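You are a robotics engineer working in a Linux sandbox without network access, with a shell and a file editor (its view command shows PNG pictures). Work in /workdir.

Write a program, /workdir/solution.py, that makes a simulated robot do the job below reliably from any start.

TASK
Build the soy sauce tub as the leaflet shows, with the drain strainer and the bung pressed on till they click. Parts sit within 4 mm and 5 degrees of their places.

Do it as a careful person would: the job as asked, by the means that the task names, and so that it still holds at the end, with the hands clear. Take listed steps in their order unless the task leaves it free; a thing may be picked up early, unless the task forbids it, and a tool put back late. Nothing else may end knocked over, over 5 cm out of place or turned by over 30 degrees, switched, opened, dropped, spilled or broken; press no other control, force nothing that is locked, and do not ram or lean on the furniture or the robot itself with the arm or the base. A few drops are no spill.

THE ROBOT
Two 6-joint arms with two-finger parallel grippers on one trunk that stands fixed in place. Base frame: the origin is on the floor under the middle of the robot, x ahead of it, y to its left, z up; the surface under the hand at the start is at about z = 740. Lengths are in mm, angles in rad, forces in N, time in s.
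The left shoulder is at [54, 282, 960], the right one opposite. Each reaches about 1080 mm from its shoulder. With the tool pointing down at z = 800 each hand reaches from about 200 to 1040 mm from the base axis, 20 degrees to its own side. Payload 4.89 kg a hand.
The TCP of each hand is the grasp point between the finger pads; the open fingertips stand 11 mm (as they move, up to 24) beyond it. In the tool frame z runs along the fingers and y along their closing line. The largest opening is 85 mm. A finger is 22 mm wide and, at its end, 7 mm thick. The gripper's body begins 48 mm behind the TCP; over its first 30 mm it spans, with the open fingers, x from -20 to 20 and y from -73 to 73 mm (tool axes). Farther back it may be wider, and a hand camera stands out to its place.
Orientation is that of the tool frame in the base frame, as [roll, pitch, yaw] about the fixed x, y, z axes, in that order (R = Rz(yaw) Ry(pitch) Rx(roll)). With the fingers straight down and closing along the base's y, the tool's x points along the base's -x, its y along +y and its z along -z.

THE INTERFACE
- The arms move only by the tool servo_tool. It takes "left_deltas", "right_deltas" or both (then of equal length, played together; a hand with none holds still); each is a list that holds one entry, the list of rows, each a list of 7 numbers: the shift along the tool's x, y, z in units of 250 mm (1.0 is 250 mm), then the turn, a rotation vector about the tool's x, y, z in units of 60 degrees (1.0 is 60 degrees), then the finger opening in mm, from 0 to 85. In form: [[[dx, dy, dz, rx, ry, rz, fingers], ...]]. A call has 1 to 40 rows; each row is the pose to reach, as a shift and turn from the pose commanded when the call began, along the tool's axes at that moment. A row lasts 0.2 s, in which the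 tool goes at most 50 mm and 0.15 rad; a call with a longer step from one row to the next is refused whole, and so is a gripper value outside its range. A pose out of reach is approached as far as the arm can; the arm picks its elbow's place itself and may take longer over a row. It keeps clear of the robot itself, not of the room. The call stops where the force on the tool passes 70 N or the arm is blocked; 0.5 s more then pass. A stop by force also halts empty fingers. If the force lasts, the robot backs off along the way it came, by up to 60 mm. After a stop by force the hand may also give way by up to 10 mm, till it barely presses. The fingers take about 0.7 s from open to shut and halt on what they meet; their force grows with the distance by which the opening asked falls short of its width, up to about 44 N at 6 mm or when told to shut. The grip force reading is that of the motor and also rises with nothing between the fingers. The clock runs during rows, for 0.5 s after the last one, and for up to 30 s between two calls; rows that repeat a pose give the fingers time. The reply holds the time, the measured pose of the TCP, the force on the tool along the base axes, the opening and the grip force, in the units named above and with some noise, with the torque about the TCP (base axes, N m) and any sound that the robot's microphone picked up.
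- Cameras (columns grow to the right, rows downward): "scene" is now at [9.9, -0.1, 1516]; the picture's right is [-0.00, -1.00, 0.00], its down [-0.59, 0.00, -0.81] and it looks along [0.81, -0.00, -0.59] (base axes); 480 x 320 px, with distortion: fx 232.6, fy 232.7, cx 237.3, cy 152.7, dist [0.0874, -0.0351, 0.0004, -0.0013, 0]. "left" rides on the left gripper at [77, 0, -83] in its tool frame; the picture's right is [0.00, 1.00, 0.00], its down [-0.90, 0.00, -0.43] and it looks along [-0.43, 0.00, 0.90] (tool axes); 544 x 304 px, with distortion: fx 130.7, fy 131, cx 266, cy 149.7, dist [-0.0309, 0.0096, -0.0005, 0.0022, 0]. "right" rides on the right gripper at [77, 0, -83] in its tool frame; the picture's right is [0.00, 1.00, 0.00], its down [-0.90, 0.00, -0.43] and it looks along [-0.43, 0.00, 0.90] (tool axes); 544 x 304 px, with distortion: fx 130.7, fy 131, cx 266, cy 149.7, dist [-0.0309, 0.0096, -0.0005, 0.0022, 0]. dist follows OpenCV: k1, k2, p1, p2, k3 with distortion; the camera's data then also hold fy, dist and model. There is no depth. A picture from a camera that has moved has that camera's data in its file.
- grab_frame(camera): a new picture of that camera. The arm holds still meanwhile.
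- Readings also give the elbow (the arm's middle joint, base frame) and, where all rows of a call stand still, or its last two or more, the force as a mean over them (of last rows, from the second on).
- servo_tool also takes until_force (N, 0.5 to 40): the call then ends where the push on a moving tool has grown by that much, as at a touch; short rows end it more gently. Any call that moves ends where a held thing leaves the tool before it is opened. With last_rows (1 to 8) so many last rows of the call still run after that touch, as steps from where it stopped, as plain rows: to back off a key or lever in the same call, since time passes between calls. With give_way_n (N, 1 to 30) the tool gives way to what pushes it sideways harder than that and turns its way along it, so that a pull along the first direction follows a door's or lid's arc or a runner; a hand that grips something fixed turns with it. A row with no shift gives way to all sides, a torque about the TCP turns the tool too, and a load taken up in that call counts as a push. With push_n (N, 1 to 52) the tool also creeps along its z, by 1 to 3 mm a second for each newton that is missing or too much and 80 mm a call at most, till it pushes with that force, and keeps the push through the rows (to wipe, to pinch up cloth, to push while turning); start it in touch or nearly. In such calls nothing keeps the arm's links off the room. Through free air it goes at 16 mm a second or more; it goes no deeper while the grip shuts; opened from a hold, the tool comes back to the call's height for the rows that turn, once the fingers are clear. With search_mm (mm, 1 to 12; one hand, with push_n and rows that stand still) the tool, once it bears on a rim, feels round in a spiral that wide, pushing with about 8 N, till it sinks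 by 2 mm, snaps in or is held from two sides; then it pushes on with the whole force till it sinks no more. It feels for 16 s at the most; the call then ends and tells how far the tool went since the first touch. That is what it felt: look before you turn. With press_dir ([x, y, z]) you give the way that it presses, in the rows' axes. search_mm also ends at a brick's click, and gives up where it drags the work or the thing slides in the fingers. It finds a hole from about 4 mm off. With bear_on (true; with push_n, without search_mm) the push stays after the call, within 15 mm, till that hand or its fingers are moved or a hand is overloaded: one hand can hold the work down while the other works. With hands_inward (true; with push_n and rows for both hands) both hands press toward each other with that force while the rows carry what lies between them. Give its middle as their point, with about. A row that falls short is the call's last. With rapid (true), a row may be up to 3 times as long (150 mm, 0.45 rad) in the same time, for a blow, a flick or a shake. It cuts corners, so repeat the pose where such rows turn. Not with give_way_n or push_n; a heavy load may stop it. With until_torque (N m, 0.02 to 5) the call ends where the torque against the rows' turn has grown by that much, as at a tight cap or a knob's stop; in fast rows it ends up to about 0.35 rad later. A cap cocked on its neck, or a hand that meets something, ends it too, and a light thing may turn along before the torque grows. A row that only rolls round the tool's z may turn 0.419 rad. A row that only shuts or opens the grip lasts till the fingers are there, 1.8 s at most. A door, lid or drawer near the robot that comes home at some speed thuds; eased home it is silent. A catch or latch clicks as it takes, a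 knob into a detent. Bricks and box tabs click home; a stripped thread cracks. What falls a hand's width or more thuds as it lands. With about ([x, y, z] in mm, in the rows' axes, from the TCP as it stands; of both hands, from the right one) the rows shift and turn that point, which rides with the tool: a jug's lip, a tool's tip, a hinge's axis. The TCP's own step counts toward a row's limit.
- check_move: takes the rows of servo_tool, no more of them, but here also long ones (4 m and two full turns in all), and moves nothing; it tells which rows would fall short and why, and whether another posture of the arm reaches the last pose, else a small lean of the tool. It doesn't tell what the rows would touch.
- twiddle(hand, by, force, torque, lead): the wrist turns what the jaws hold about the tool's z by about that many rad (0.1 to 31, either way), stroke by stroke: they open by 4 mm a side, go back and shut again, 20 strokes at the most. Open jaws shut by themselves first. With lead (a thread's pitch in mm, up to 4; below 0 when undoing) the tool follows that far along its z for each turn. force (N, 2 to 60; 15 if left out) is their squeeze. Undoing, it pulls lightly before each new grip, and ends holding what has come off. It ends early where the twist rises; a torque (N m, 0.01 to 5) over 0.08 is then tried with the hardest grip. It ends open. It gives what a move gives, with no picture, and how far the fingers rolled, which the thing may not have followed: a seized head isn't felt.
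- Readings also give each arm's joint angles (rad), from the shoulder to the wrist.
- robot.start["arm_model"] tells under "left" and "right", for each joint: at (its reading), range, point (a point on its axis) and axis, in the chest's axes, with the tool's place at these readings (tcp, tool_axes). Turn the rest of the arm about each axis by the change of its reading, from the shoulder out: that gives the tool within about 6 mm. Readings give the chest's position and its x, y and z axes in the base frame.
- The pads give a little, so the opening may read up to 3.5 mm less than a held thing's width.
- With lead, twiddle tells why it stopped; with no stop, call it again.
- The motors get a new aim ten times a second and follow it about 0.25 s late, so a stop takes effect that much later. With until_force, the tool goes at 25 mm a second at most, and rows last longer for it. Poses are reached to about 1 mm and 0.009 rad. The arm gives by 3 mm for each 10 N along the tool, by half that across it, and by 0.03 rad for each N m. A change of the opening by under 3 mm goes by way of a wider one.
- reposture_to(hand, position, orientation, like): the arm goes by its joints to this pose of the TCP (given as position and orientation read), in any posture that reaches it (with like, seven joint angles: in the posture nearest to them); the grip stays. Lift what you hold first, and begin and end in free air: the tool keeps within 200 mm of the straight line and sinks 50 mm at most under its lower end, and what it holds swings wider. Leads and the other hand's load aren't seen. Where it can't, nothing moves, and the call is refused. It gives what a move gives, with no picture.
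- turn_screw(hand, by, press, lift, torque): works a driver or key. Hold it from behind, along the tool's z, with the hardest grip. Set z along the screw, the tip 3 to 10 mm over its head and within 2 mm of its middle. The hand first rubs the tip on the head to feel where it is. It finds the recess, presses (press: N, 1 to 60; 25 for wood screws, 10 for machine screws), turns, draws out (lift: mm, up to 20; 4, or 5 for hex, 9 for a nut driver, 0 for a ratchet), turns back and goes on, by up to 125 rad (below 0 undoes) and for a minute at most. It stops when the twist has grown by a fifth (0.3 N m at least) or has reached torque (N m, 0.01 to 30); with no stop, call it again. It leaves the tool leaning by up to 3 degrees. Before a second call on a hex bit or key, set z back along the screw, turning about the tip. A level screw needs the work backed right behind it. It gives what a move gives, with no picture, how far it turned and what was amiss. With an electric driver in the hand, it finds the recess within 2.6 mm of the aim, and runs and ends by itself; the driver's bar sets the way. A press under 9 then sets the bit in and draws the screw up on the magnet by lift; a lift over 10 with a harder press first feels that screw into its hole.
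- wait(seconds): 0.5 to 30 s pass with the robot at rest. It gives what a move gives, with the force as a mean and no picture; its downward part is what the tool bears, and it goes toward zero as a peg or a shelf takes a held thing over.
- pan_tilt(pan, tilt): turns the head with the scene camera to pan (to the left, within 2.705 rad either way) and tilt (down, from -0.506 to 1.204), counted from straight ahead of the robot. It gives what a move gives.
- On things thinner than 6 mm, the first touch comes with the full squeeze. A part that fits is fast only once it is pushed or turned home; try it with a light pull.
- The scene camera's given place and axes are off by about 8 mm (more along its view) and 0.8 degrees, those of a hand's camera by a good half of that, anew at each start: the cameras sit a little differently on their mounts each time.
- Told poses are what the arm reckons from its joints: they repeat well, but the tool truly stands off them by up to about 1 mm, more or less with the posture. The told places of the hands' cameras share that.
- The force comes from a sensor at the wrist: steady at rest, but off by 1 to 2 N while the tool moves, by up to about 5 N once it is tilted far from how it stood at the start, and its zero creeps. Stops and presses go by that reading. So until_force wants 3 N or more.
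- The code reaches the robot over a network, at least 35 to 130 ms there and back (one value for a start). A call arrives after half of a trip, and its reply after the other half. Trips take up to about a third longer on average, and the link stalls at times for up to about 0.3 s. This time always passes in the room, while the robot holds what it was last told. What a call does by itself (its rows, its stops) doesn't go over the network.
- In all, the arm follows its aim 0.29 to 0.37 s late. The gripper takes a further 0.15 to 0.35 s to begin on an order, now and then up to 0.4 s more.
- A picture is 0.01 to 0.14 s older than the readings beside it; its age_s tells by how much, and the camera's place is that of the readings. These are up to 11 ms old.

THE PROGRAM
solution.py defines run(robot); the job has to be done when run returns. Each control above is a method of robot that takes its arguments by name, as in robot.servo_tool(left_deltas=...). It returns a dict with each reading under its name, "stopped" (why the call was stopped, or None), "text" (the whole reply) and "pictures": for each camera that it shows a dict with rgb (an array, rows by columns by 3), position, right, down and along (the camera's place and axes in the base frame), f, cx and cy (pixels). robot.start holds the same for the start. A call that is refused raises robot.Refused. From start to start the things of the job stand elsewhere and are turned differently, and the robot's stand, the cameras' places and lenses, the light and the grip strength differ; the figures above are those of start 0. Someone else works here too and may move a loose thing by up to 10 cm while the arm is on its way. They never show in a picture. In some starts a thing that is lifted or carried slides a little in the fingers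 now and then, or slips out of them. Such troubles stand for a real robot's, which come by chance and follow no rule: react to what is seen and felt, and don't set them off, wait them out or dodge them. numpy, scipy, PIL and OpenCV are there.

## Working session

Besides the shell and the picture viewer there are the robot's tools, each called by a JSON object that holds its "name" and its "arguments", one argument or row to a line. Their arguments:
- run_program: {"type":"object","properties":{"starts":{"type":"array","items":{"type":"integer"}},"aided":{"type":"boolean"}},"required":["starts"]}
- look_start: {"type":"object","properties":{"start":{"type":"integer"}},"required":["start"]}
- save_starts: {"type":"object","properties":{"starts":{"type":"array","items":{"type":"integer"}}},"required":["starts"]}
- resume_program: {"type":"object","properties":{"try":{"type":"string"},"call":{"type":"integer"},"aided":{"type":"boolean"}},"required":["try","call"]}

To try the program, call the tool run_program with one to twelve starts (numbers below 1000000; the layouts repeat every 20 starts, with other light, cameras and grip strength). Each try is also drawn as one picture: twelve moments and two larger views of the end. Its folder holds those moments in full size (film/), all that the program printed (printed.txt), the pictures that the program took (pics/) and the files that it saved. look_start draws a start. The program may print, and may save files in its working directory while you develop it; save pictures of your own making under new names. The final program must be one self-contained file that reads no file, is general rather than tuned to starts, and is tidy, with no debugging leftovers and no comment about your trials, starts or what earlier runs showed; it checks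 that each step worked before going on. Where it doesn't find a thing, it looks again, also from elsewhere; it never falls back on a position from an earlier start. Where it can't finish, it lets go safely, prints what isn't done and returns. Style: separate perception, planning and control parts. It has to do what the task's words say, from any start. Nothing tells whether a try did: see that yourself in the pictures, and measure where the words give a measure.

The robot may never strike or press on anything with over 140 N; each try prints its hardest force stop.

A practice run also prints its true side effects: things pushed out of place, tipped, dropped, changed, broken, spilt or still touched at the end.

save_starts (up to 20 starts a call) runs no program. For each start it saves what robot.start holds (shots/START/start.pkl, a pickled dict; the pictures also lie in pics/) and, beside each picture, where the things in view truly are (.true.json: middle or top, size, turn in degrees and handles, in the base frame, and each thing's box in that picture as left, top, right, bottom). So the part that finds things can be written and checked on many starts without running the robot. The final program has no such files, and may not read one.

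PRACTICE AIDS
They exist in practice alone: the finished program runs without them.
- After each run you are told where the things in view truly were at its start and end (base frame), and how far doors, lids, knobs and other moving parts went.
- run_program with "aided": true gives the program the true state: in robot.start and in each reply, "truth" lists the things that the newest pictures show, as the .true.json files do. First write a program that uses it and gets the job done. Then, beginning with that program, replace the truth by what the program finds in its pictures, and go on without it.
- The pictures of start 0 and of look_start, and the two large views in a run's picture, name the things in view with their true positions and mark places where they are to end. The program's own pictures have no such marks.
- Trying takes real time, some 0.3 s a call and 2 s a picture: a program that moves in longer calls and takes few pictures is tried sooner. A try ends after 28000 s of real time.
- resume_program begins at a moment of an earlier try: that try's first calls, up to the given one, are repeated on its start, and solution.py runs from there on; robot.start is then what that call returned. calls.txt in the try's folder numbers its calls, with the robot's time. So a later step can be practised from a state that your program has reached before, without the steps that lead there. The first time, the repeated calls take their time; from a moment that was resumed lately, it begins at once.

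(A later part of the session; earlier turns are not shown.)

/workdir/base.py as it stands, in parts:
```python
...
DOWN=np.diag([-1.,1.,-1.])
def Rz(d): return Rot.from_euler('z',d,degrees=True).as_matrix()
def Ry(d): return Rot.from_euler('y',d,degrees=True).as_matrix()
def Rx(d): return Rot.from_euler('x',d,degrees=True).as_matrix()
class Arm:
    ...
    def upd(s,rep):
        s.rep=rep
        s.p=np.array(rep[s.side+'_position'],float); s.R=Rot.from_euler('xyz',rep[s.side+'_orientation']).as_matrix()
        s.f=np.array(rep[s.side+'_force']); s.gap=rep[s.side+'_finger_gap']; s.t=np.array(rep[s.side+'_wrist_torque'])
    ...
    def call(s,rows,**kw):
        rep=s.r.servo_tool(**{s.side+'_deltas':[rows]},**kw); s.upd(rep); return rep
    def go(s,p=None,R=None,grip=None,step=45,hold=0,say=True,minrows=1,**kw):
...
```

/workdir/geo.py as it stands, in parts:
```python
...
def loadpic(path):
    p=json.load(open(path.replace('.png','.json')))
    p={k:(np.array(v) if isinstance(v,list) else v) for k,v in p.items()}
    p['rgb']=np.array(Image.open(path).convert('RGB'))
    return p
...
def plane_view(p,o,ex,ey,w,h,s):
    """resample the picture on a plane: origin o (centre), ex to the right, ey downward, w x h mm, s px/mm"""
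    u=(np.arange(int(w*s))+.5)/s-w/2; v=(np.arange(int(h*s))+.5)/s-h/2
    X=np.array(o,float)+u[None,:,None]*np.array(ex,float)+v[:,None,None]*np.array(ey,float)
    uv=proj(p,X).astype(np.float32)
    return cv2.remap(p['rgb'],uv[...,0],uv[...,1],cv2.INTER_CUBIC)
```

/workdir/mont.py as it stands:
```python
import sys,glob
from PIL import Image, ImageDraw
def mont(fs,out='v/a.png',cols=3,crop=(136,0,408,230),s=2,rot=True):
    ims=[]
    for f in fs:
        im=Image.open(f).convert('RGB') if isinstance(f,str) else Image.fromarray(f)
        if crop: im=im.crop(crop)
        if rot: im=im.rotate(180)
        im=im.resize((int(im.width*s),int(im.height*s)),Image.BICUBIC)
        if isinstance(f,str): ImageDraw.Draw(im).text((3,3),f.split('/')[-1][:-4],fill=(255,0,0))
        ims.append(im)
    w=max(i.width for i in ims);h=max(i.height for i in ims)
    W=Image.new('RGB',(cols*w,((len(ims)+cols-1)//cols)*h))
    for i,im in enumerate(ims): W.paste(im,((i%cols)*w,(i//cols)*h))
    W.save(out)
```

{"name": "run_program", "arguments": {
  "starts": [2],
  "aided": true
}}

```text
start 2: the program ran to its end; ended at 164 s after 127 calls; force stops 0; side effects: none; picture: runs/006_start2/film.png
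truly, at the start (base frame, mm): tub bottom middle [824.0, -30.0, 780.0], turned -95.0 degrees; stave middle [820.0, 355.0, 812.0], turned -90.0 degrees; stave middle [820.0, 307.0, 812.0], turned -90.0 degrees; stave middle [820.0, 259.0, 812.0], turned -90.0 degrees; stave middle [820.0, 211.0, 812.0], turned -90.0 degrees; stave middle [820.0, 163.0, 812.0], turned -90.0 degrees; stave middle [820.0, 115.0, 812.0], turned -90.0 degrees; stave middle [915.0, 355.0, 812.0], turned -90.0 degrees; stave middle [915.0, 307.0, 812.0], turned -90.0 degrees; stave middle [915.0, 259.0, 812.0], turned -90.0 degrees; stave middle [915.0, 211.0, 812.0], turned -90.0 degrees; stave middle [915.0, 163.0, 812.0], turned -90.0 degrees; stave middle [915.0, 115.0, 812.0], turned -90.0 degrees; broad hoop middle [871.0, -263.0, 763.0], turned -90.0 degrees; narrow hoop middle [701.0, -263.0, 758.0], turned -90.0 degrees; drip dish middle [738.0, 135.0, 757.0], turned -90.0 degrees
truly, at the end (base frame, mm): tub bottom middle [824.0, -30.0, 780.0], turned -95.0 degrees; stave middle [820.0, 355.0, 812.0], turned -90.0 degrees; stave middle [820.0, 307.0, 812.0], turned -90.0 degrees; stave middle [820.0, 259.0, 812.0], turned -90.0 degrees; stave middle [820.0, 211.0, 812.0], turned -90.0 degrees; stave middle [820.0, 163.0, 812.0], turned -90.0 degrees; stave middle [820.0, 115.0, 812.0], turned -90.0 degrees; stave middle [915.0, 355.0, 812.0], turned -90.0 degrees; stave middle [915.0, 307.0, 812.0], turned -90.0 degrees; stave middle [915.0, 259.0, 812.0], turned -90.0 degrees; stave middle [915.0, 211.0, 812.0], turned -90.0 degrees; stave middle [915.0, 163.0, 812.0], turned -90.0 degrees; stave middle [915.0, 115.0, 812.0], turned -90.0 degrees; broad hoop middle [871.0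, -263.0, 763.0], turned -90.0 degrees; narrow hoop middle [701.0, -263.0, 758.0], turned -90.0 degrees; drip dish middle [738.0, 135.0, 757.0], turned -90.0 degrees
right t 11.4 to [1034.39 -187.72  918.37] at [1033.9 -187.8  919.1] err [-0.49 -0.08  0.73] rot [-0.38 -0.1   0.17] f [-1.7 -0.1  0.1] gap 85.2 None pics []
right t 15.4 to [ 994.39 -187.13  849.09] at [ 993.4 -187.8  849.8] err [-0.99 -0.67  0.71] rot [0.05 0.03 0.19] f [-1.   0.2 -0.4] gap 85.2 None pics []
right t 18.0 to [ 995.56 -107.14  849.09] at [ 995.2 -106.8  849.1] err [-0.36  0.34  0.01] rot [0.09 0.31 0.19] f [-1.2  0.1  0.5] gap 85.2 None pics []
left t 40.9 to [1003.3   106.13  854.4 ] at [1002.8  105.7  854.3] err [-0.5  -0.43 -0.1 ] rot [-0.18 -0.02  0.1 ] f [ 0.4 -0.7  0.3] gap 85.2 None pics []
left t 43.5 to [1002.2    31.14  854.4 ] at [987.5  31.3 884.1] err [-14.7    0.16  29.7 ] rot [-0.2   0.03  0.1 ] f [ 0.1 -0.8 -0.4] gap 85.2 None pics []
sp_top [ 835.5 -385.5  815.4] [0.3 0.1 0.9]
sp_top2 [ 814.6 -385.1  814.4] [-0.2  0.4  0.2]
key_top [ 735.1 -395.   820.1] [ 0.1  0.  -0.4]
st_top [ 949.9 -394.2  804.6] [0.2 0.  0.4]
st_top2 [ 920.6 -395.2  805. ] [0.  0.4 0.7]
st_side [ 880.8 -394.5  800.2] [-1.7  0.4  0.9]
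sp_side [ 754.9 -385.2  820.1] [-1.2 -0.5  0.4]
key_side [ 655.9 -395.3  785.1] [-2.1  0.  -0.1]
hoop_side [ 639.6 -263.5  789.8] [-1.9 -0.6  0.5]
sp_end [ 772.2 -424.9  789.7] [-0.9  1.8  1.2]
key_end [ 679.8 -425.1  789.5] [-1.   1.2  1.3]
st_end [ 896.5 -424.9  789.1] [-0.4  1.9  1. ]
tub_top [909.6 -69.2 930.3] [-0.3  0.9  0.3]
tub_top2 [880.3 -35.9 849.4] [0.1 0.  0.7]
tub_top3 [850.2 -33.9 850.1] [-0.3  0.9  0.2]
ring_top [779.9 -25.2 845.5] [0.1 0.2 0.3]
tub_front [751.  -22.1 788.9] [-1.9 -0.1  0.2]
tub_front2 [790.2 -25.2 850.1] [-2.5 -0.1 -0.6]
right t 121.8 to [ 650. -300. 1000.] at [ 648.2 -298.3 1000. ] err [-1.8  1.7  0. ] rot [ 0.32 -0.29 -0.32] f [-0.1  0.5 -0.2] gap 85.2 None pics []
lid_top [746.1 295.6 810.3] [-0.1  0.3  0. ]
lid_top2 [700.1 295.2 810.3] [ 0.1 -0.2 -0.2]
bung_top [704.5 167.7 810.3] [-0.2  0.3 -0.4]
dish_top [775.2 134.4 799.4] [-0.2  0.5 -0.3]
bung_side [625.2 167.8 784.7] [ 1.4 -1.8  0.2]
lid_side [600.6 295.5 789.8] [ 2.1 -1.5 -0.1]
stave_front [784.4 235.2 830.8] [ 1.7 -1.9 -0.4]
stave_front2 [785.5 235.3 879.3] [ 1.6 -1.6 -0.6]
stave_top [880.  234.5 899.8] [-0.2 -0.4  0.2]
stave_side [819.6 410.4 810.3] [-0.9 -0.4 -0.3]
lid_end [683.7 394.2 789.4] [-0.6 -0.4 -0.4]
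left t 163.8 to [ 650.  350. 1000.] at [ 650.3  350.3 1000.2] err [0.3 0.3 0.2] rot [0.26 0.   0.02] f [ 0.3  0.  -1.1] gap 85.2 None pics []
```

```bash
cd /workdir; ls runs/006_start2 | tr '\n' ' '; python3 -c "
from geo import *
from mont import *
TL=np.array([1144.,174,1003]); TR=np.array([1138.,-235,1003])
ex=(TR-TL)/np.linalg.norm(TR-TL); up=np.array([.5,0,.866])
fs=sorted(glob.glob('runs/006_start2/pics/0*_right.png'))[1:4]+sorted(glob.glob('runs/006_start2/pics/0*_left.png'))[1:3]
sp=[(370,65),(370,150),(290,150),(50,150),(130,150)]
ims=[]
for i,(f,(u,v)) in enumerate(zip(fs,sp)):
    if i==2: continue
    ims.append(plane_view(loadpic(f),TL+ex*(u-3)-up*(v-5),ex,-up,84,90,5))
mont(ims,cols=4,crop=None,s=1,rot=False)
"
```

```text
bung_side.pkl bung_top.pkl calls.txt dish_top.pkl film film.png hoop_side.pkl key_end.pkl key_side.pkl key_top.pkl lid_end.pkl lid_side.pkl lid_top.pkl lid_top2.pkl pics printed.txt ring_top.pkl solution.py sp_end.pkl sp_side.pkl sp_top.pkl sp_top2.pkl st_end.pkl st_side.pkl st_top.pkl st_top2.pkl stave_front.pkl stave_front2.pkl stave_side.pkl stave_top.pkl tub_front.pkl tub_front2.pkl tub_top.pkl tub_top2.pkl tub_top3.pkl 
```

View /workdir/v/a.png

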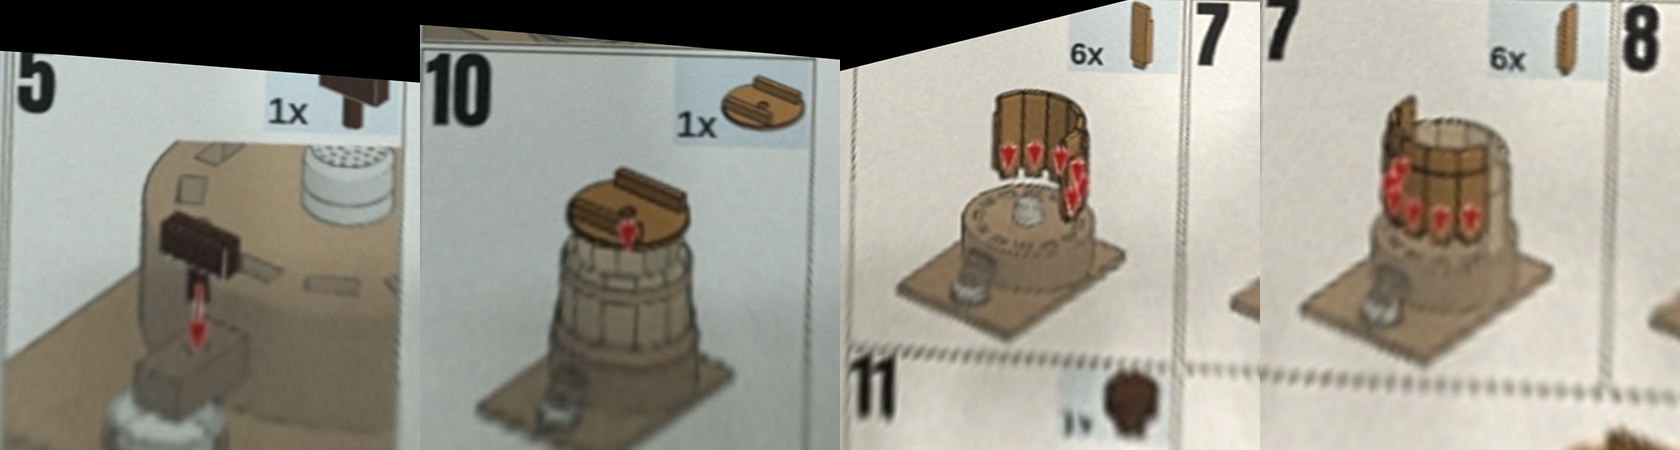

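```bash
cd /workdir; cat > meas.py <<'EOF'
from geo import *
from mont import *
def L(n,run='runs/006_start2'): return pickle.load(open(f'{run}/{n}.pkl','rb'))
def gridview(p,o,ex,ey,w,h,s,name='',tick=10):
    im=np.ascontiguousarray(plane_view(p,o,ex,ey,w,h,s))
    o=np.array(o,float)
    a=o@np.array(ex,float); b=o@np.array(ey,float)
    for k in range(int(np.ceil((a-w/2)/tick)),int((a+w/2)//tick)+1):
        x=int(round((k*tick-a+w/2)*s-.5)); cv2.line(im,(x,0),(x,6),(255,0,0),1); cv2.line(im,(x,im.shape[0]-6),(x,im.shape[0]),(255,0,0),1)
        if k%2==0: cv2.putText(im,str(k*tick),(x-12,18),0,.35,(255,0,0),1)
    for k in range(int(np.ceil((b-h/2)/tick)),int((b+h/2)//tick)+1):
        y=int(round((k*tick-b+h/2)*s-.5)); cv2.line(im,(0,y),(6,y),(255,0,0),1)
        if k%2==0: cv2.putText(im,str(k*tick),(8,y+4),0,.35,(255,0,0),1)
    cv2.putText(im,name,(40,im.shape[0]-10),0,.45,(0,0,255),1)
    return im
EOF
python3 -c "
from meas import *
ns=['sp_top','sp_top2','sp_side','sp_end','key_top','key_side','key_end','st_top','st_top2','st_side','st_end','hoop_side']
mont([L(n)['rgb'] for n in ns],cols=4,crop=(196,40,336,180),s=3)
"
```

```text
(no output)
```

View /workdir/v/a.png

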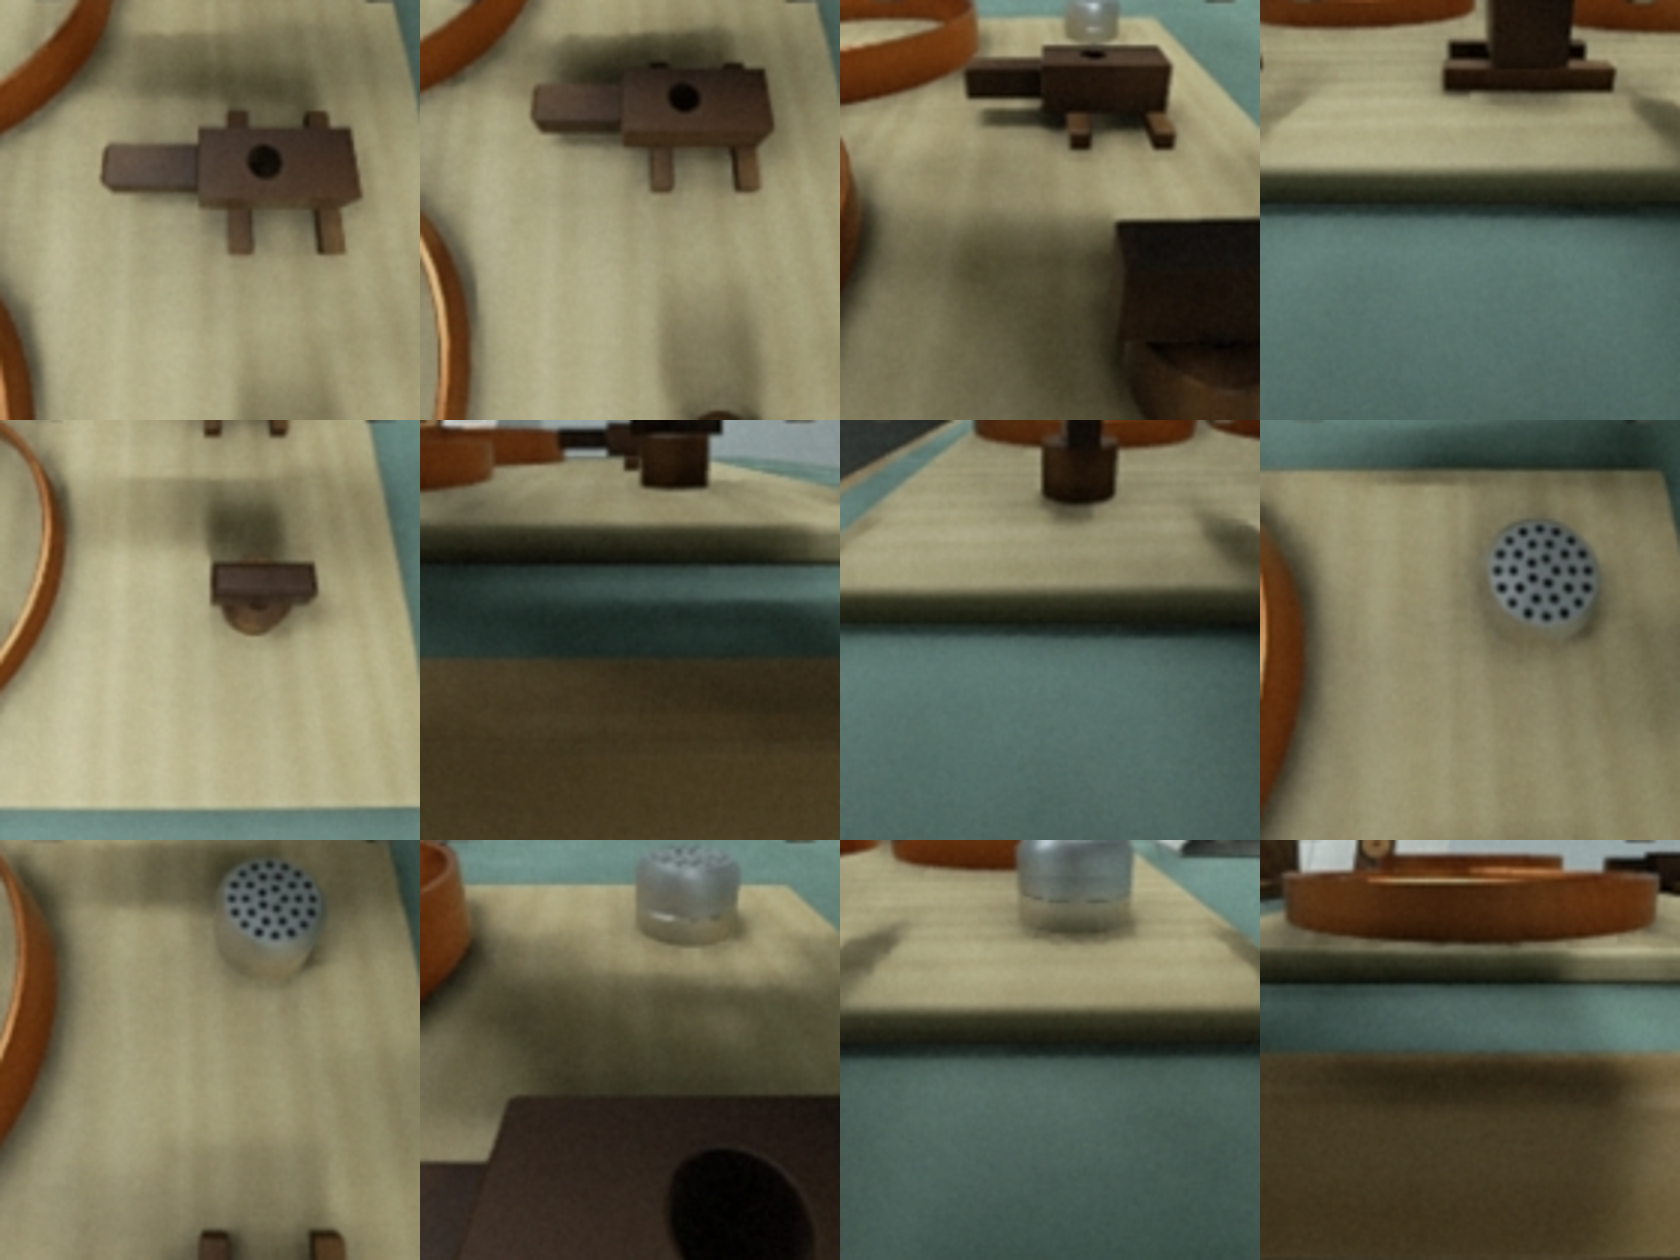

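```bash
cd /workdir; python3 -c "
from meas import *
ns=['sp_top','sp_top2','sp_side','sp_end','key_top','key_side','key_end','st_top','st_top2','st_side','st_end','hoop_side']
P={n:L(n) for n in ns}
def o(n,x,y):
    i=ns.index(n); x-=(i%4)*420; y-=(i//4)*420
    return P[n],(335.5-(x+.5)/3,179.5-(y+.5)/3)
print('hole',tri([o('sp_top',264,160),o('sp_top2',684,97),o('sp_side',1093,53)]))
print('far corner',tri([o('sp_top',351,128),o('sp_top2',766,69),o('sp_side',1160,46)]))
print('far corner2',tri([o('sp_top',199,128),o('sp_top2',622,70),o('sp_side',1042,46)]))
print('tip',tri([o('sp_top',104,145),o('sp_top2',533,85),o('sp_side',970,58)]))
print('strainer',tri([o('st_top',1542,573),o('st_top2',271,899)]))
"
python3 -c "
from meas import *
X=[0,-1,0];Y=[-1,0,0];Z=[0,0,-1]
ims=[gridview(L('sp_top'),[771,-385,778],X,Y,100,80,4.2,'z778'),
gridview(L('sp_side'),[760,-385,770],X,Z,100,80,4.2,'x760'),
gridview(L('sp_end'),[771,-420,770],[1,0,0],Z,100,80,4.2,'y-420'),
gridview(L('key_top'),[681,-398,790],X,Y,100,80,4.2,'z790'),
gridview(L('key_side'),[678,-398,770],X,Z,100,80,4.2,'x678'),
gridview(L('key_end'),[681,-400,770],[1,0,0],Z,100,80,4.2,'y-400'),
gridview(L('st_top'),[901,-398,776],X,Y,100,80,4.2,'z776'),
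gridview(L('st_end'),[901,-398,770],[1,0,0],Z,100,80,4.2,'y-398'),
gridview(L('bung_side'),[655,170,770],X,Z,100,80,4.2,'x655'),
gridview(L('bung_top'),[655,170,778],X,Y,100,80,4.2,'z778'),
gridview(L('dish_top'),[738,135,764],X,Y,100,80,4.2,'z764'),
gridview(L('bung_side'),[738,135,770],X,Z,100,80,4.2,'x738'),
]
mont(ims,cols=4,crop=None,s=1,rot=False)
"
```

```text
hole (array([ 790.72974335, -402.85382476,  782.26254587]), [array([-0.17,  0.16]), array([ 0.01, -0.18]), array([0.15, 0.02])])
far corner (array([ 801.37369428, -431.83981094,  781.35761352]), [array([-0.62,  0.22]), array([-0.29, -0.3 ]), array([ 0.71, -0.11])])
far corner2 (array([ 801.01717448, -382.75105042,  781.8007907 ]), [array([0.19, 0.08]), array([-0.06, -0.09]), array([-0.06,  0.01])])
tip (array([ 796.83680055, -352.6448961 ,  778.23467758]), [array([0.12, 0.39]), array([-0.25, -0.41]), array([0.12, 0.08])])
strainer (array([ 903.58453415, -413.87095797,  784.04423797]), [array([-0.02, -0.  ]), array([ 0.02, -0.01])])
```

View /workdir/v/a.png

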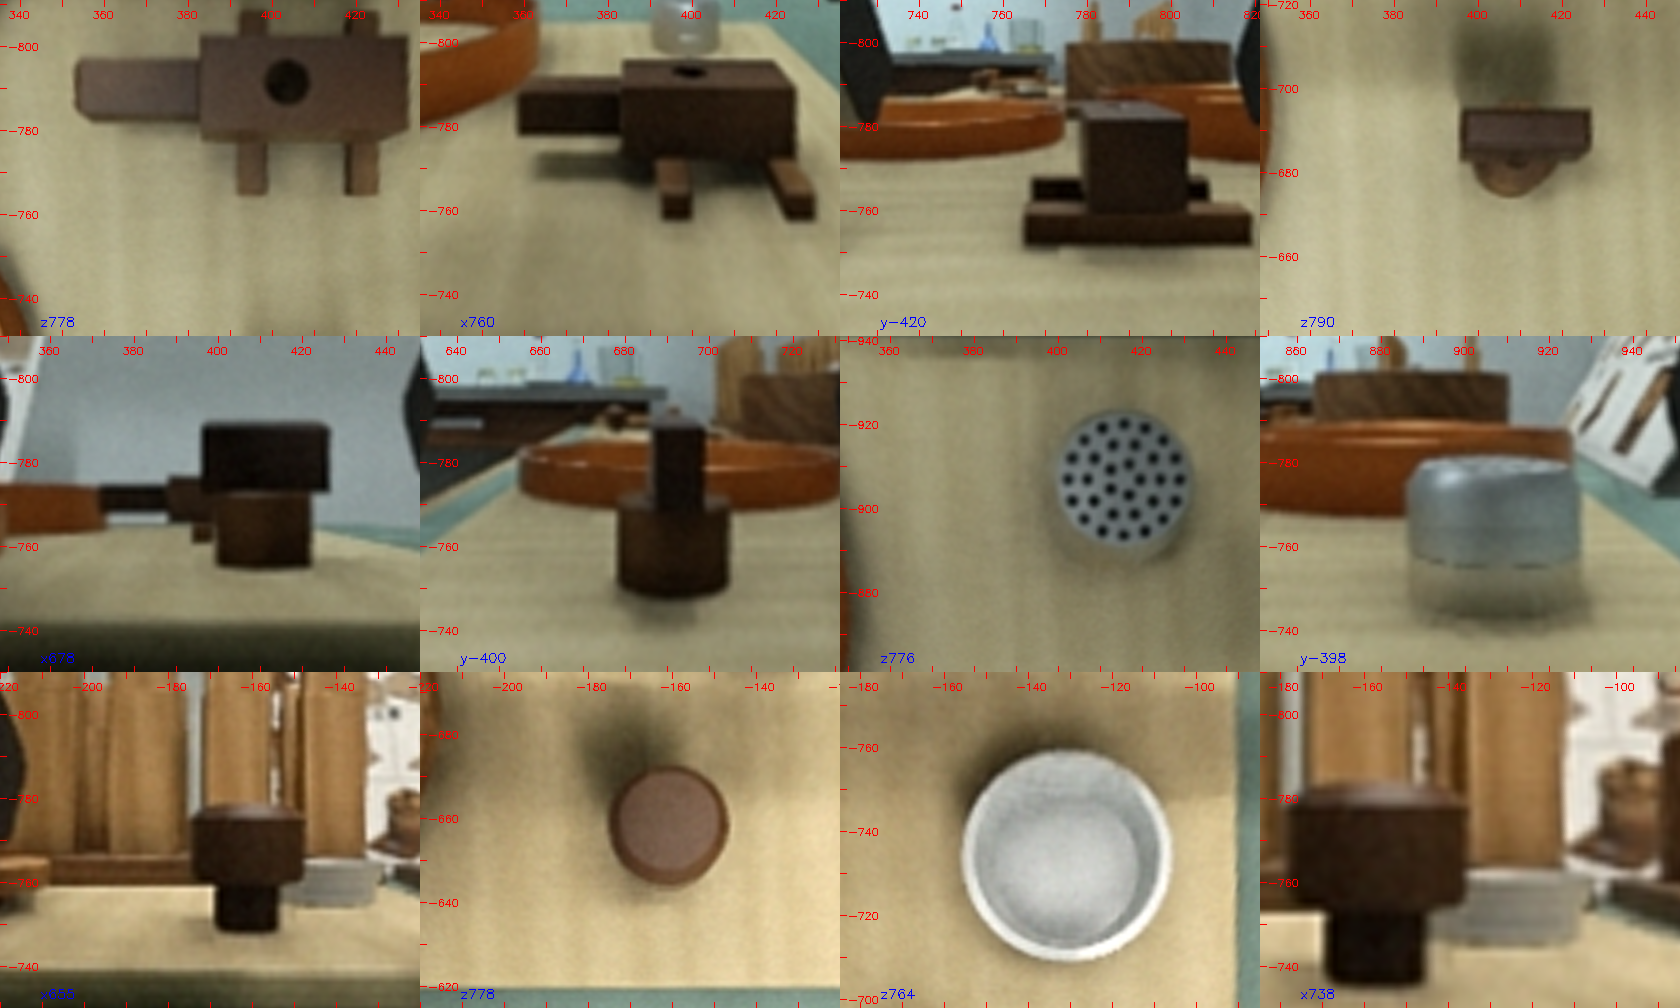

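```bash
cd /workdir; python3 -c "
from meas import *
X=[0,-1,0];Y=[-1,0,0];Z=[0,0,-1]
ims=[gridview(L('tub_top2'),[855,-33,810],X,Y,180,180,3.1,'z810'),
gridview(L('ring_top'),[770,-25,752],X,Y,180,180,3.1,'z752'),
gridview(L('tub_front'),[778,-25,790],X,Z,180,180,3.1,'x778'),
gridview(L('lid_top'),[690,295,762],X,Y,180,180,3.1,'z762'),
gridview(L('lid_end'),[690,295,770],[-1,0,0],Z,180,180,3.1,'y295'),
gridview(L('stave_front'),[812,235,815],X,Z,180,180,3.1,'x812'),
]
mont(ims,cols=3,crop=None,s=1,rot=False)
mont([L(n)['rgb'] for n in ['stave_side','stave_top','stave_front2','tub_front2','lid_side','tub_top3']],out='v/b.png',cols=3,crop=(176,20,356,240),s=3)
"
```

```text
(no output)
```

View /workdir/v/a.png

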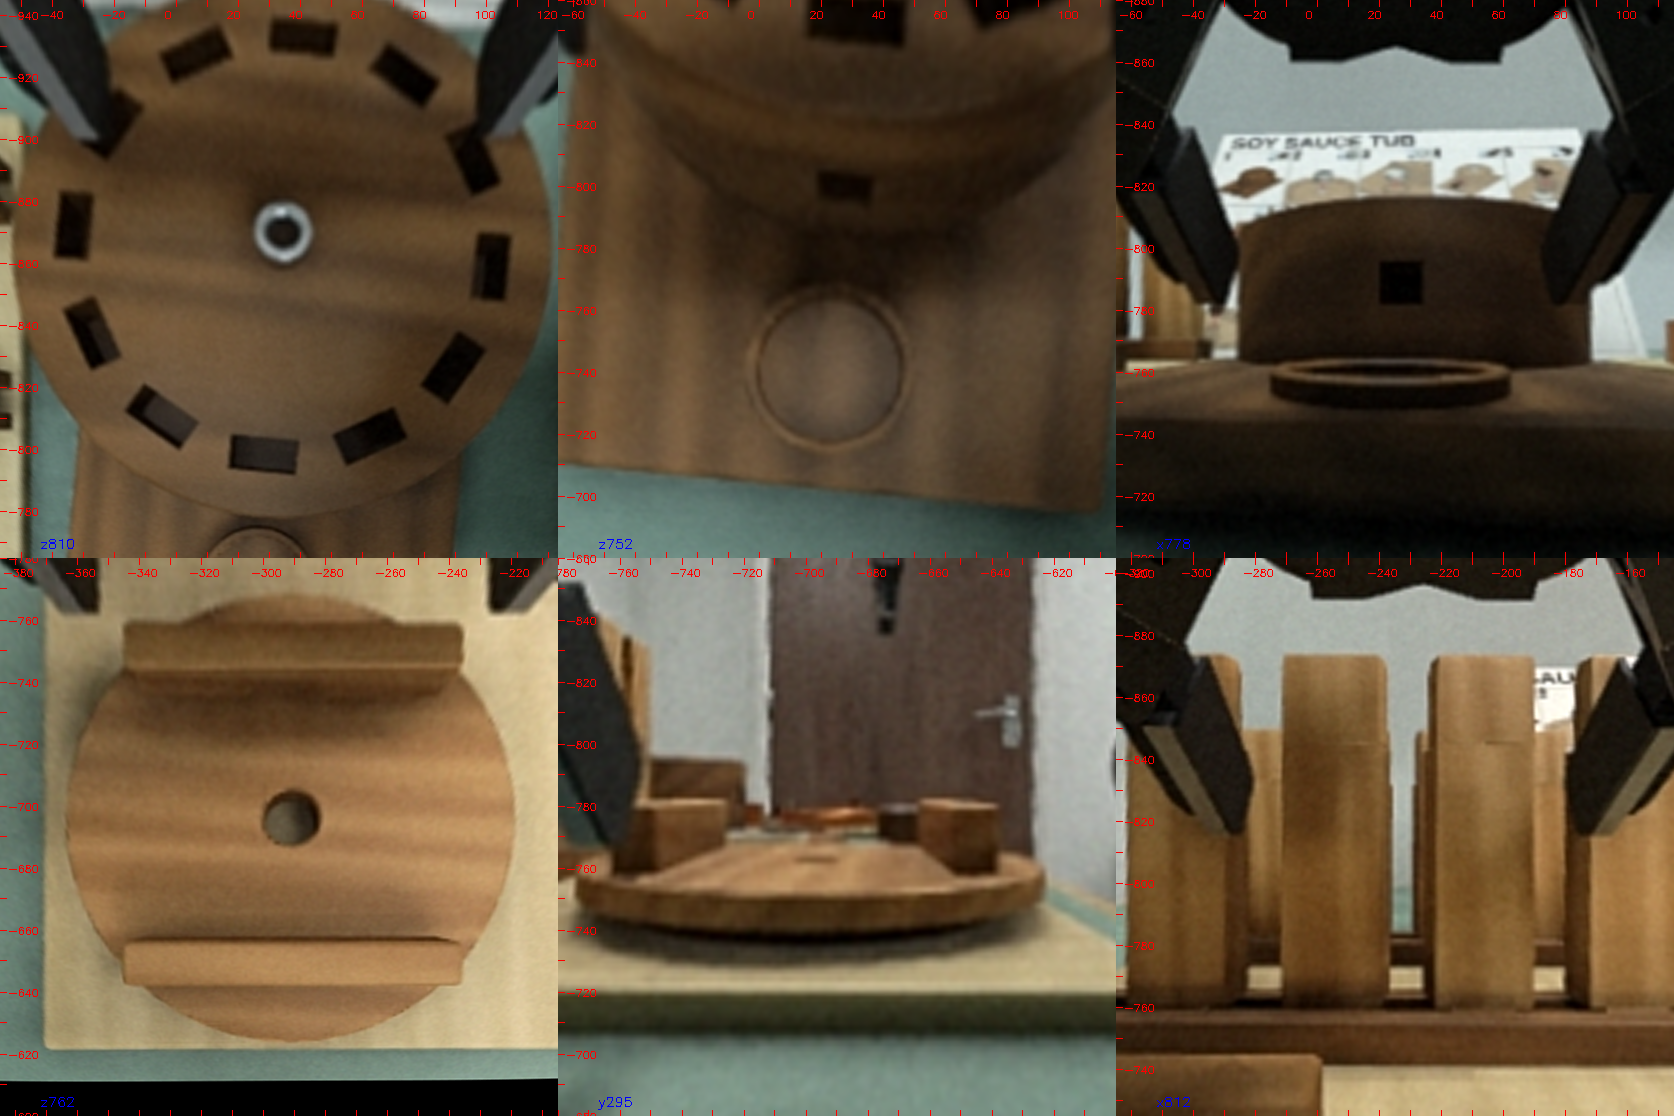

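View /workdir/v/b.png

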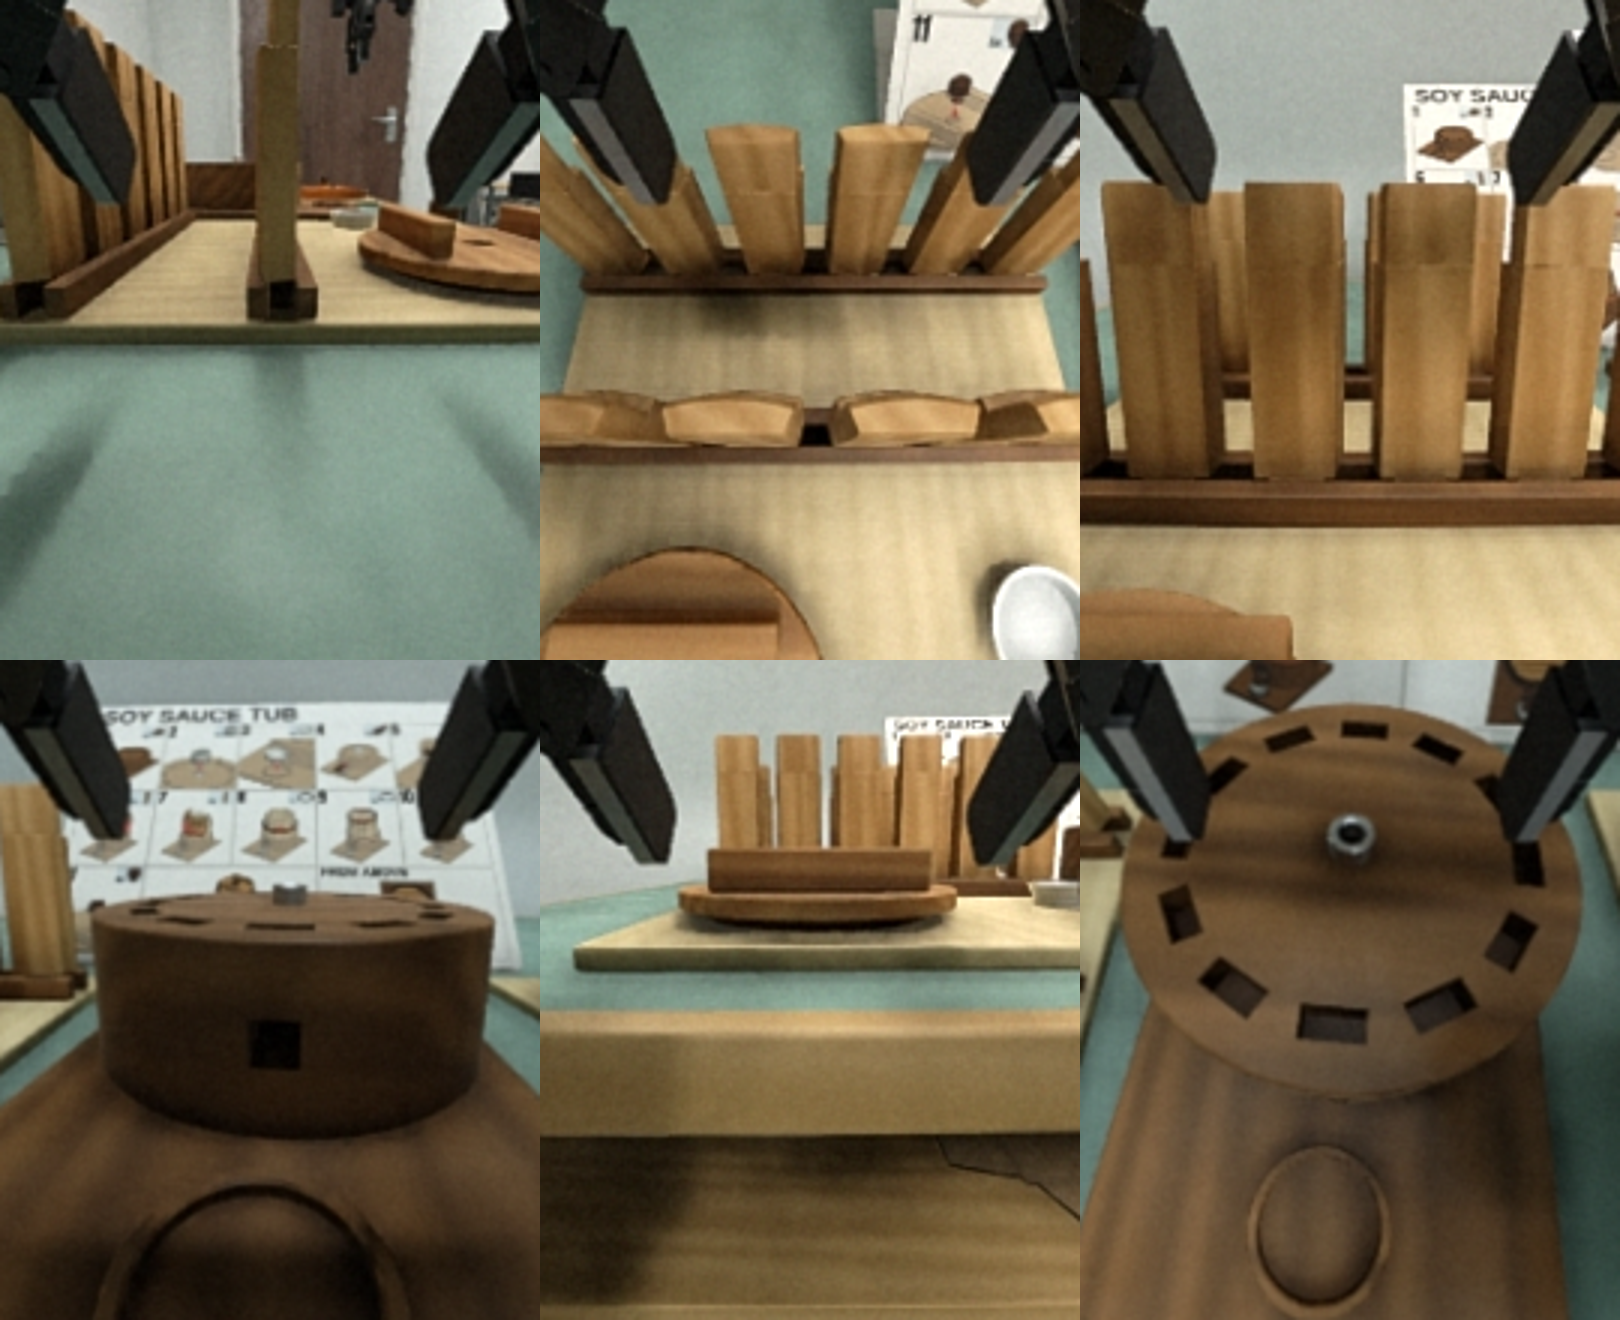

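```bash
cd /workdir
cat > kin.py <<'EOF'
import numpy as np, pickle
from scipy.spatial.transform import Rotation as Rot
from scipy.optimize import least_squares
from base import *
AM=pickle.load(open('/workdir/shots/0/start.pkl','rb'))['arm_model']
def fk(side,q):
    m=AM[side]; T=np.eye(4); pts=[]
    for i in range(7):
        a=np.array(m['axis'][i]); p=np.array(m['point'][i])
        pts.append(T[:3,:3]@p+T[:3,3]+[0,0,960])
        if i==2: continue
        R=Rot.from_rotvec(a/np.linalg.norm(a)*(q[i]-m['at'][i])).as_matrix()
        J=np.eye(4);J[:3,:3]=R;J[:3,3]=p-R@p;T=T@J
    return T[:3,:3]@m['tcp']+T[:3,3]+[0,0,960], T[:3,:3]@np.array(m['tool_axes']).T, pts
def stretch(side,p,R):
    """shoulder to wrist-1 distance (max 817)"""
    sg=1 if side=='left' else -1
    w=np.array(p,float)-242*R[:,2]-[60,sg*420,960]
    r=np.hypot(w[0],w[1]); a=np.arctan2(w[1],w[0])+sg*np.arcsin(134/r)
    fwd=np.array([np.cos(a),np.sin(a),0]); n=np.array([-np.sin(a),np.cos(a),0])
    k=np.cross(R[:,2],n); k/=np.linalg.norm(k)
    w1=w-100*k
    return np.hypot(w1@fwd,w1[2])
if __name__=='__main__':
    for s in ('left','right'):
        p,R,pts=fk(s,AM[s]['at']); print(p,stretch(s,p,R),np.array(pts[4])-pts[1])
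    import json
    for st in range(20):
        t=json.load(open(f'shots/{st}/pics/000_scene.true.json'))['things'][0]
        yaw=t['yaw']+90; c=np.array(t['centre'][:2])+36*np.array([np.cos(np.radians(yaw)),np.sin(np.radians(yaw))])
        out=[]
        for k in (-90,-60,-30,0,30,60,90,240):
            ph=k+yaw; p=np.r_[c+67*np.array([np.cos(np.radians(ph)),np.sin(np.radians(ph))]),935]
            o=[]
            for s in ('left','right'):
                best=None
                for lean in sorted(range(-75,80,5),key=abs):
                    R=Rz(ph)@Rx(-lean)@Rz(90)@DOWN
                    if stretch(s,p,R)<805: best=lean;break
                o.append('%s%s'%(s[0],best if best is not None else '--'))
            out.append('%d:%s'%(k,'/'.join(o)))
        print(st,c.round(),yaw,' '.join(out))
EOF
python3 kin.py
```

```text
[ 596.2  260.5 1077.9] 570.7444834181952 [448.7 110.  359.9]
[ 672.1 -257.2 1067.2] 625.4607142609477 [ 524.5 -106.5  349.2]
0 [872. -30.] 9.0 -90:l-30/r0 -60:l--/r-10 -30:l--/r-25 0:l40/r-- 30:l20/r-- 60:l10/r25 90:l5/r10 240:l-15/r0
1 [845. -22.] -2.0 -90:l-15/r0 -60:l-35/r0 -30:l--/r-10 0:l45/r-30 30:l15/r-- 60:l5/r25 90:l0/r10 240:l-5/r0
2 [860. -33.] -5.0 -90:l-20/r0 -60:l-45/r-5 -30:l--/r-10 0:l--/r-30 30:l25/r-- 60:l10/r35 90:l5/r15 240:l-10/r0
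3 [841. -61.] -9.0 -90:l-15/r0 -60:l-40/r0 -30:l--/r-5 0:l--/r-15 30:l25/r-- 60:l10/r20 90:l5/r5 240:l-10/r0
4 [868. -33.] -2.0 -90:l-20/r0 -60:l--/r-5 -30:l--/r-15 0:l70/r-40 30:l25/r-- 60:l15/r35 90:l5/r15 240:l-10/r0
5 [849. -32.] 0.0 -90:l-20/r0 -60:l-50/r-5 -30:l--/r-10 0:l45/r-35 30:l20/r-- 60:l10/r25 90:l0/r10 240:l-10/r0
6 [863. -46.] 8.0 -90:l-30/r0 -60:l--/r-5 -30:l--/r-15 0:l40/r-- 30:l20/r-- 60:l10/r20 90:l5/r10 240:l-15/r0
7 [874. -67.] -6.0 -90:l-25/r0 -60:l--/r-5 -30:l--/r-10 0:l--/r-35 30:l35/r-- 60:l20/r30 90:l10/r10 240:l-15/r0
8 [861. -38.] -4.0 -90:l-20/r0 -60:l-50/r-5 -30:l--/r-10 0:l75/r-35 30:l25/r-- 60:l10/r30 90:l5/r10 240:l-10/r0
9 [872. -67.] 1.0 -90:l-30/r0 -60:l--/r-5 -30:l--/r-15 0:l--/r-45 30:l30/r-- 60:l15/r25 90:l10/r10 240:l-15/r0
10 [871. -65.] -4.0 -90:l-25/r0 -60:l--/r-5 -30:l--/r-15 0:l--/r-35 30:l30/r-- 60:l15/r30 90:l10/r10 240:l-15/r0
11 [843. -31.] -2.0 -90:l-15/r0 -60:l-40/r0 -30:l--/r-10 0:l45/r-25 30:l20/r-- 60:l10/r25 90:l0/r10 240:l-5/r0
12 [826. -73.] 0.0 -90:l-20/r0 -60:l--/r0 -30:l--/r0 0:l40/r-10 30:l15/r-- 60:l10/r5 90:l0/r0 240:l-10/r0
13 [870. -74.] 0.0 -90:l-30/r0 -60:l--/r-5 -30:l--/r-15 0:l--/r-40 30:l30/r-- 60:l15/r20 90:l10/r10 240:l-15/r0
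14 [873. -67.] -3.0 -90:l-30/r0 -60:l--/r-5 -30:l--/r-15 0:l--/r-35 30:l30/r-- 60:l15/r30 90:l10/r10 240:l-15/r0
15 [872. -72.] -2.0 -90:l-30/r0 -60:l--/r-5 -30:l--/r-15 0:l--/r-40 30:l30/r-- 60:l15/r25 90:l10/r10 240:l-15/r0
16 [834. -37.] 10.0 -90:l-20/r0 -60:l--/r0 -30:l--/r-10 0:l25/r-45 30:l10/r55 60:l5/r10 90:l0/r0 240:l-10/r0
17 [845. -32.] 3.0 -90:l-20/r0 -60:l-55/r-5 -30:l--/r-10 0:l40/r-35 30:l15/r-- 60:l5/r20 90:l0/r5 240:l-10/r0
18 [841. -56.] -6.0 -90:l-15/r0 -60:l-40/r0 -30:l--/r-5 0:l65/r-20 30:l20/r-- 60:l10/r20 90:l5/r5 240:l-10/r0
19 [857. -59.] -1.0 -90:l-25/r0 -60:l--/r0 -30:l--/r-10 0:l60/r-30 30:l25/r-- 60:l15/r20 90:l5/r5 240:l-15/r0
```

```bash
cd /workdir; cat > e4.py <<'EOF'
CAM=np.array([77,0,-83.])
def save(A,name):
    rep=A.r.grab_frame(camera=A.side); pic=rep['pictures'][A.side]; pic['tcp']=A.p.copy(); pic['R']=A.R.copy(); pic['gap']=A.gap; pic['side']=A.side
    pic['q']=A.rep[A.side+'_joint angles']
    pickle.dump(pic,open(name+'.pkl','wb')); return pic
def run(robot):
    R=Arm(robot,'right'); L=Arm(robot,'left')
    P=np.array([750,250,950.])
    L.go(P,DOWN)
    for i in range(3):
        L.call([[0,0,0,0,0,0,85]]); print('zero',L.p-P,np.degrees(Rot.from_matrix(L.R@DOWN.T).as_rotvec()),L.f,L.t)
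    for i in range(3):
        L.upd(robot.wait(seconds=0.5)); print('wait',L.p-P,np.degrees(Rot.from_matrix(L.R@DOWN.T).as_rotvec()),L.f,L.t)
    for d in [(.3,0,0)]*4+[(-.3,0,0)]*4+[(0,.3,0)]*4+[(0,-.3,0)]*4+[(0,0,2)]*3+[(0,0,-2)]*3+[(0,0,20),(0,0,-20)]*2:
        L.call([[d[0]/250,d[1]/250,d[2]/250,0,0,0,85]]); print(d,L.p-P,np.degrees(Rot.from_matrix(L.R@DOWN.T).as_rotvec()),L.f,L.t)
    for i in range(5): L.go(P,DOWN)
    L.go([600,350,1050],DOWN,say=False)
    c=np.array([860,-33,812.])
    for A in (R,L):
        sg=1 if A is L else -1
        i=0
        for yaw,pitch,h in [(0,20,70),(-sg*45,20,60),(-sg*90,20,60),(0,35,60),(sg*45,0,60),(sg*90,0,60),(sg*135,0,60),(-sg*45,0,50),(-sg*135,0,50),(0,0,50)]:
            Rt=Rz(yaw)@Ry(-pitch)@DOWN
            if abs(yaw)>0 and pitch==0 or (yaw==0 and pitch==0):
                u=np.array([60,sg*420,0])-c*[1,1,0]; u/=np.linalg.norm(u)
                Rt=Rot.from_rotvec(np.cross([0,0,1],u)*np.radians(25)).as_matrix()@Rt
            p=c+Rz(yaw)@np.array([20,0,0])+[0,0,h+15]
            A.go([A.p[0],A.p[1],960],say=False) if i else None
            if i==0: A.go([750,sg*100,1000],say=False)
            if i in (4,7): A.go([p[0]-40,p[1],960],Ry(-20)@DOWN,say=False)
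            A.go([p[0]-10,p[1],960],Rt,say=False)
            cam=p+Rt@CAM
            if cam[2]<905: p[2]+=905-cam[2]
            A.go(p,Rt); save(A,f'cal_{A.side}{i}'); i+=1
        A.go([750,sg*100,1000],say=False); A.go([600,sg*350,1050],DOWN,say=False)
    # lift a stave
    L.go([820,115,930],Rz(-90)@DOWN,grip=40); save(L,'pre')
    L.go([820,115,900]);L.go([820,115,862]); save(L,'pre2')
    rep=L.go(grip=0,hold=5); print(rep['left_gripper_force']); save(L,'held0')
    L.go([820,115,900],hold=3); save(L,'held1')
    L.go([820,115,1010]); L.go([700,0,1010],hold=3); save(L,'held2')
    Rt=Rz(90)@Ry(-60)@DOWN
    R.go([700,-150,950],Rt); R.go([700,-15,880]);R.go([700,-15,900]); save(R,'ten0')
    for k in range(1,5):
        L.go([700,0,1010],Rz(-90+45*k)@DOWN); save(R,f'ten{k}')
EOF
cat base.py e4.py > solution.py
```

```text
(no output)
```

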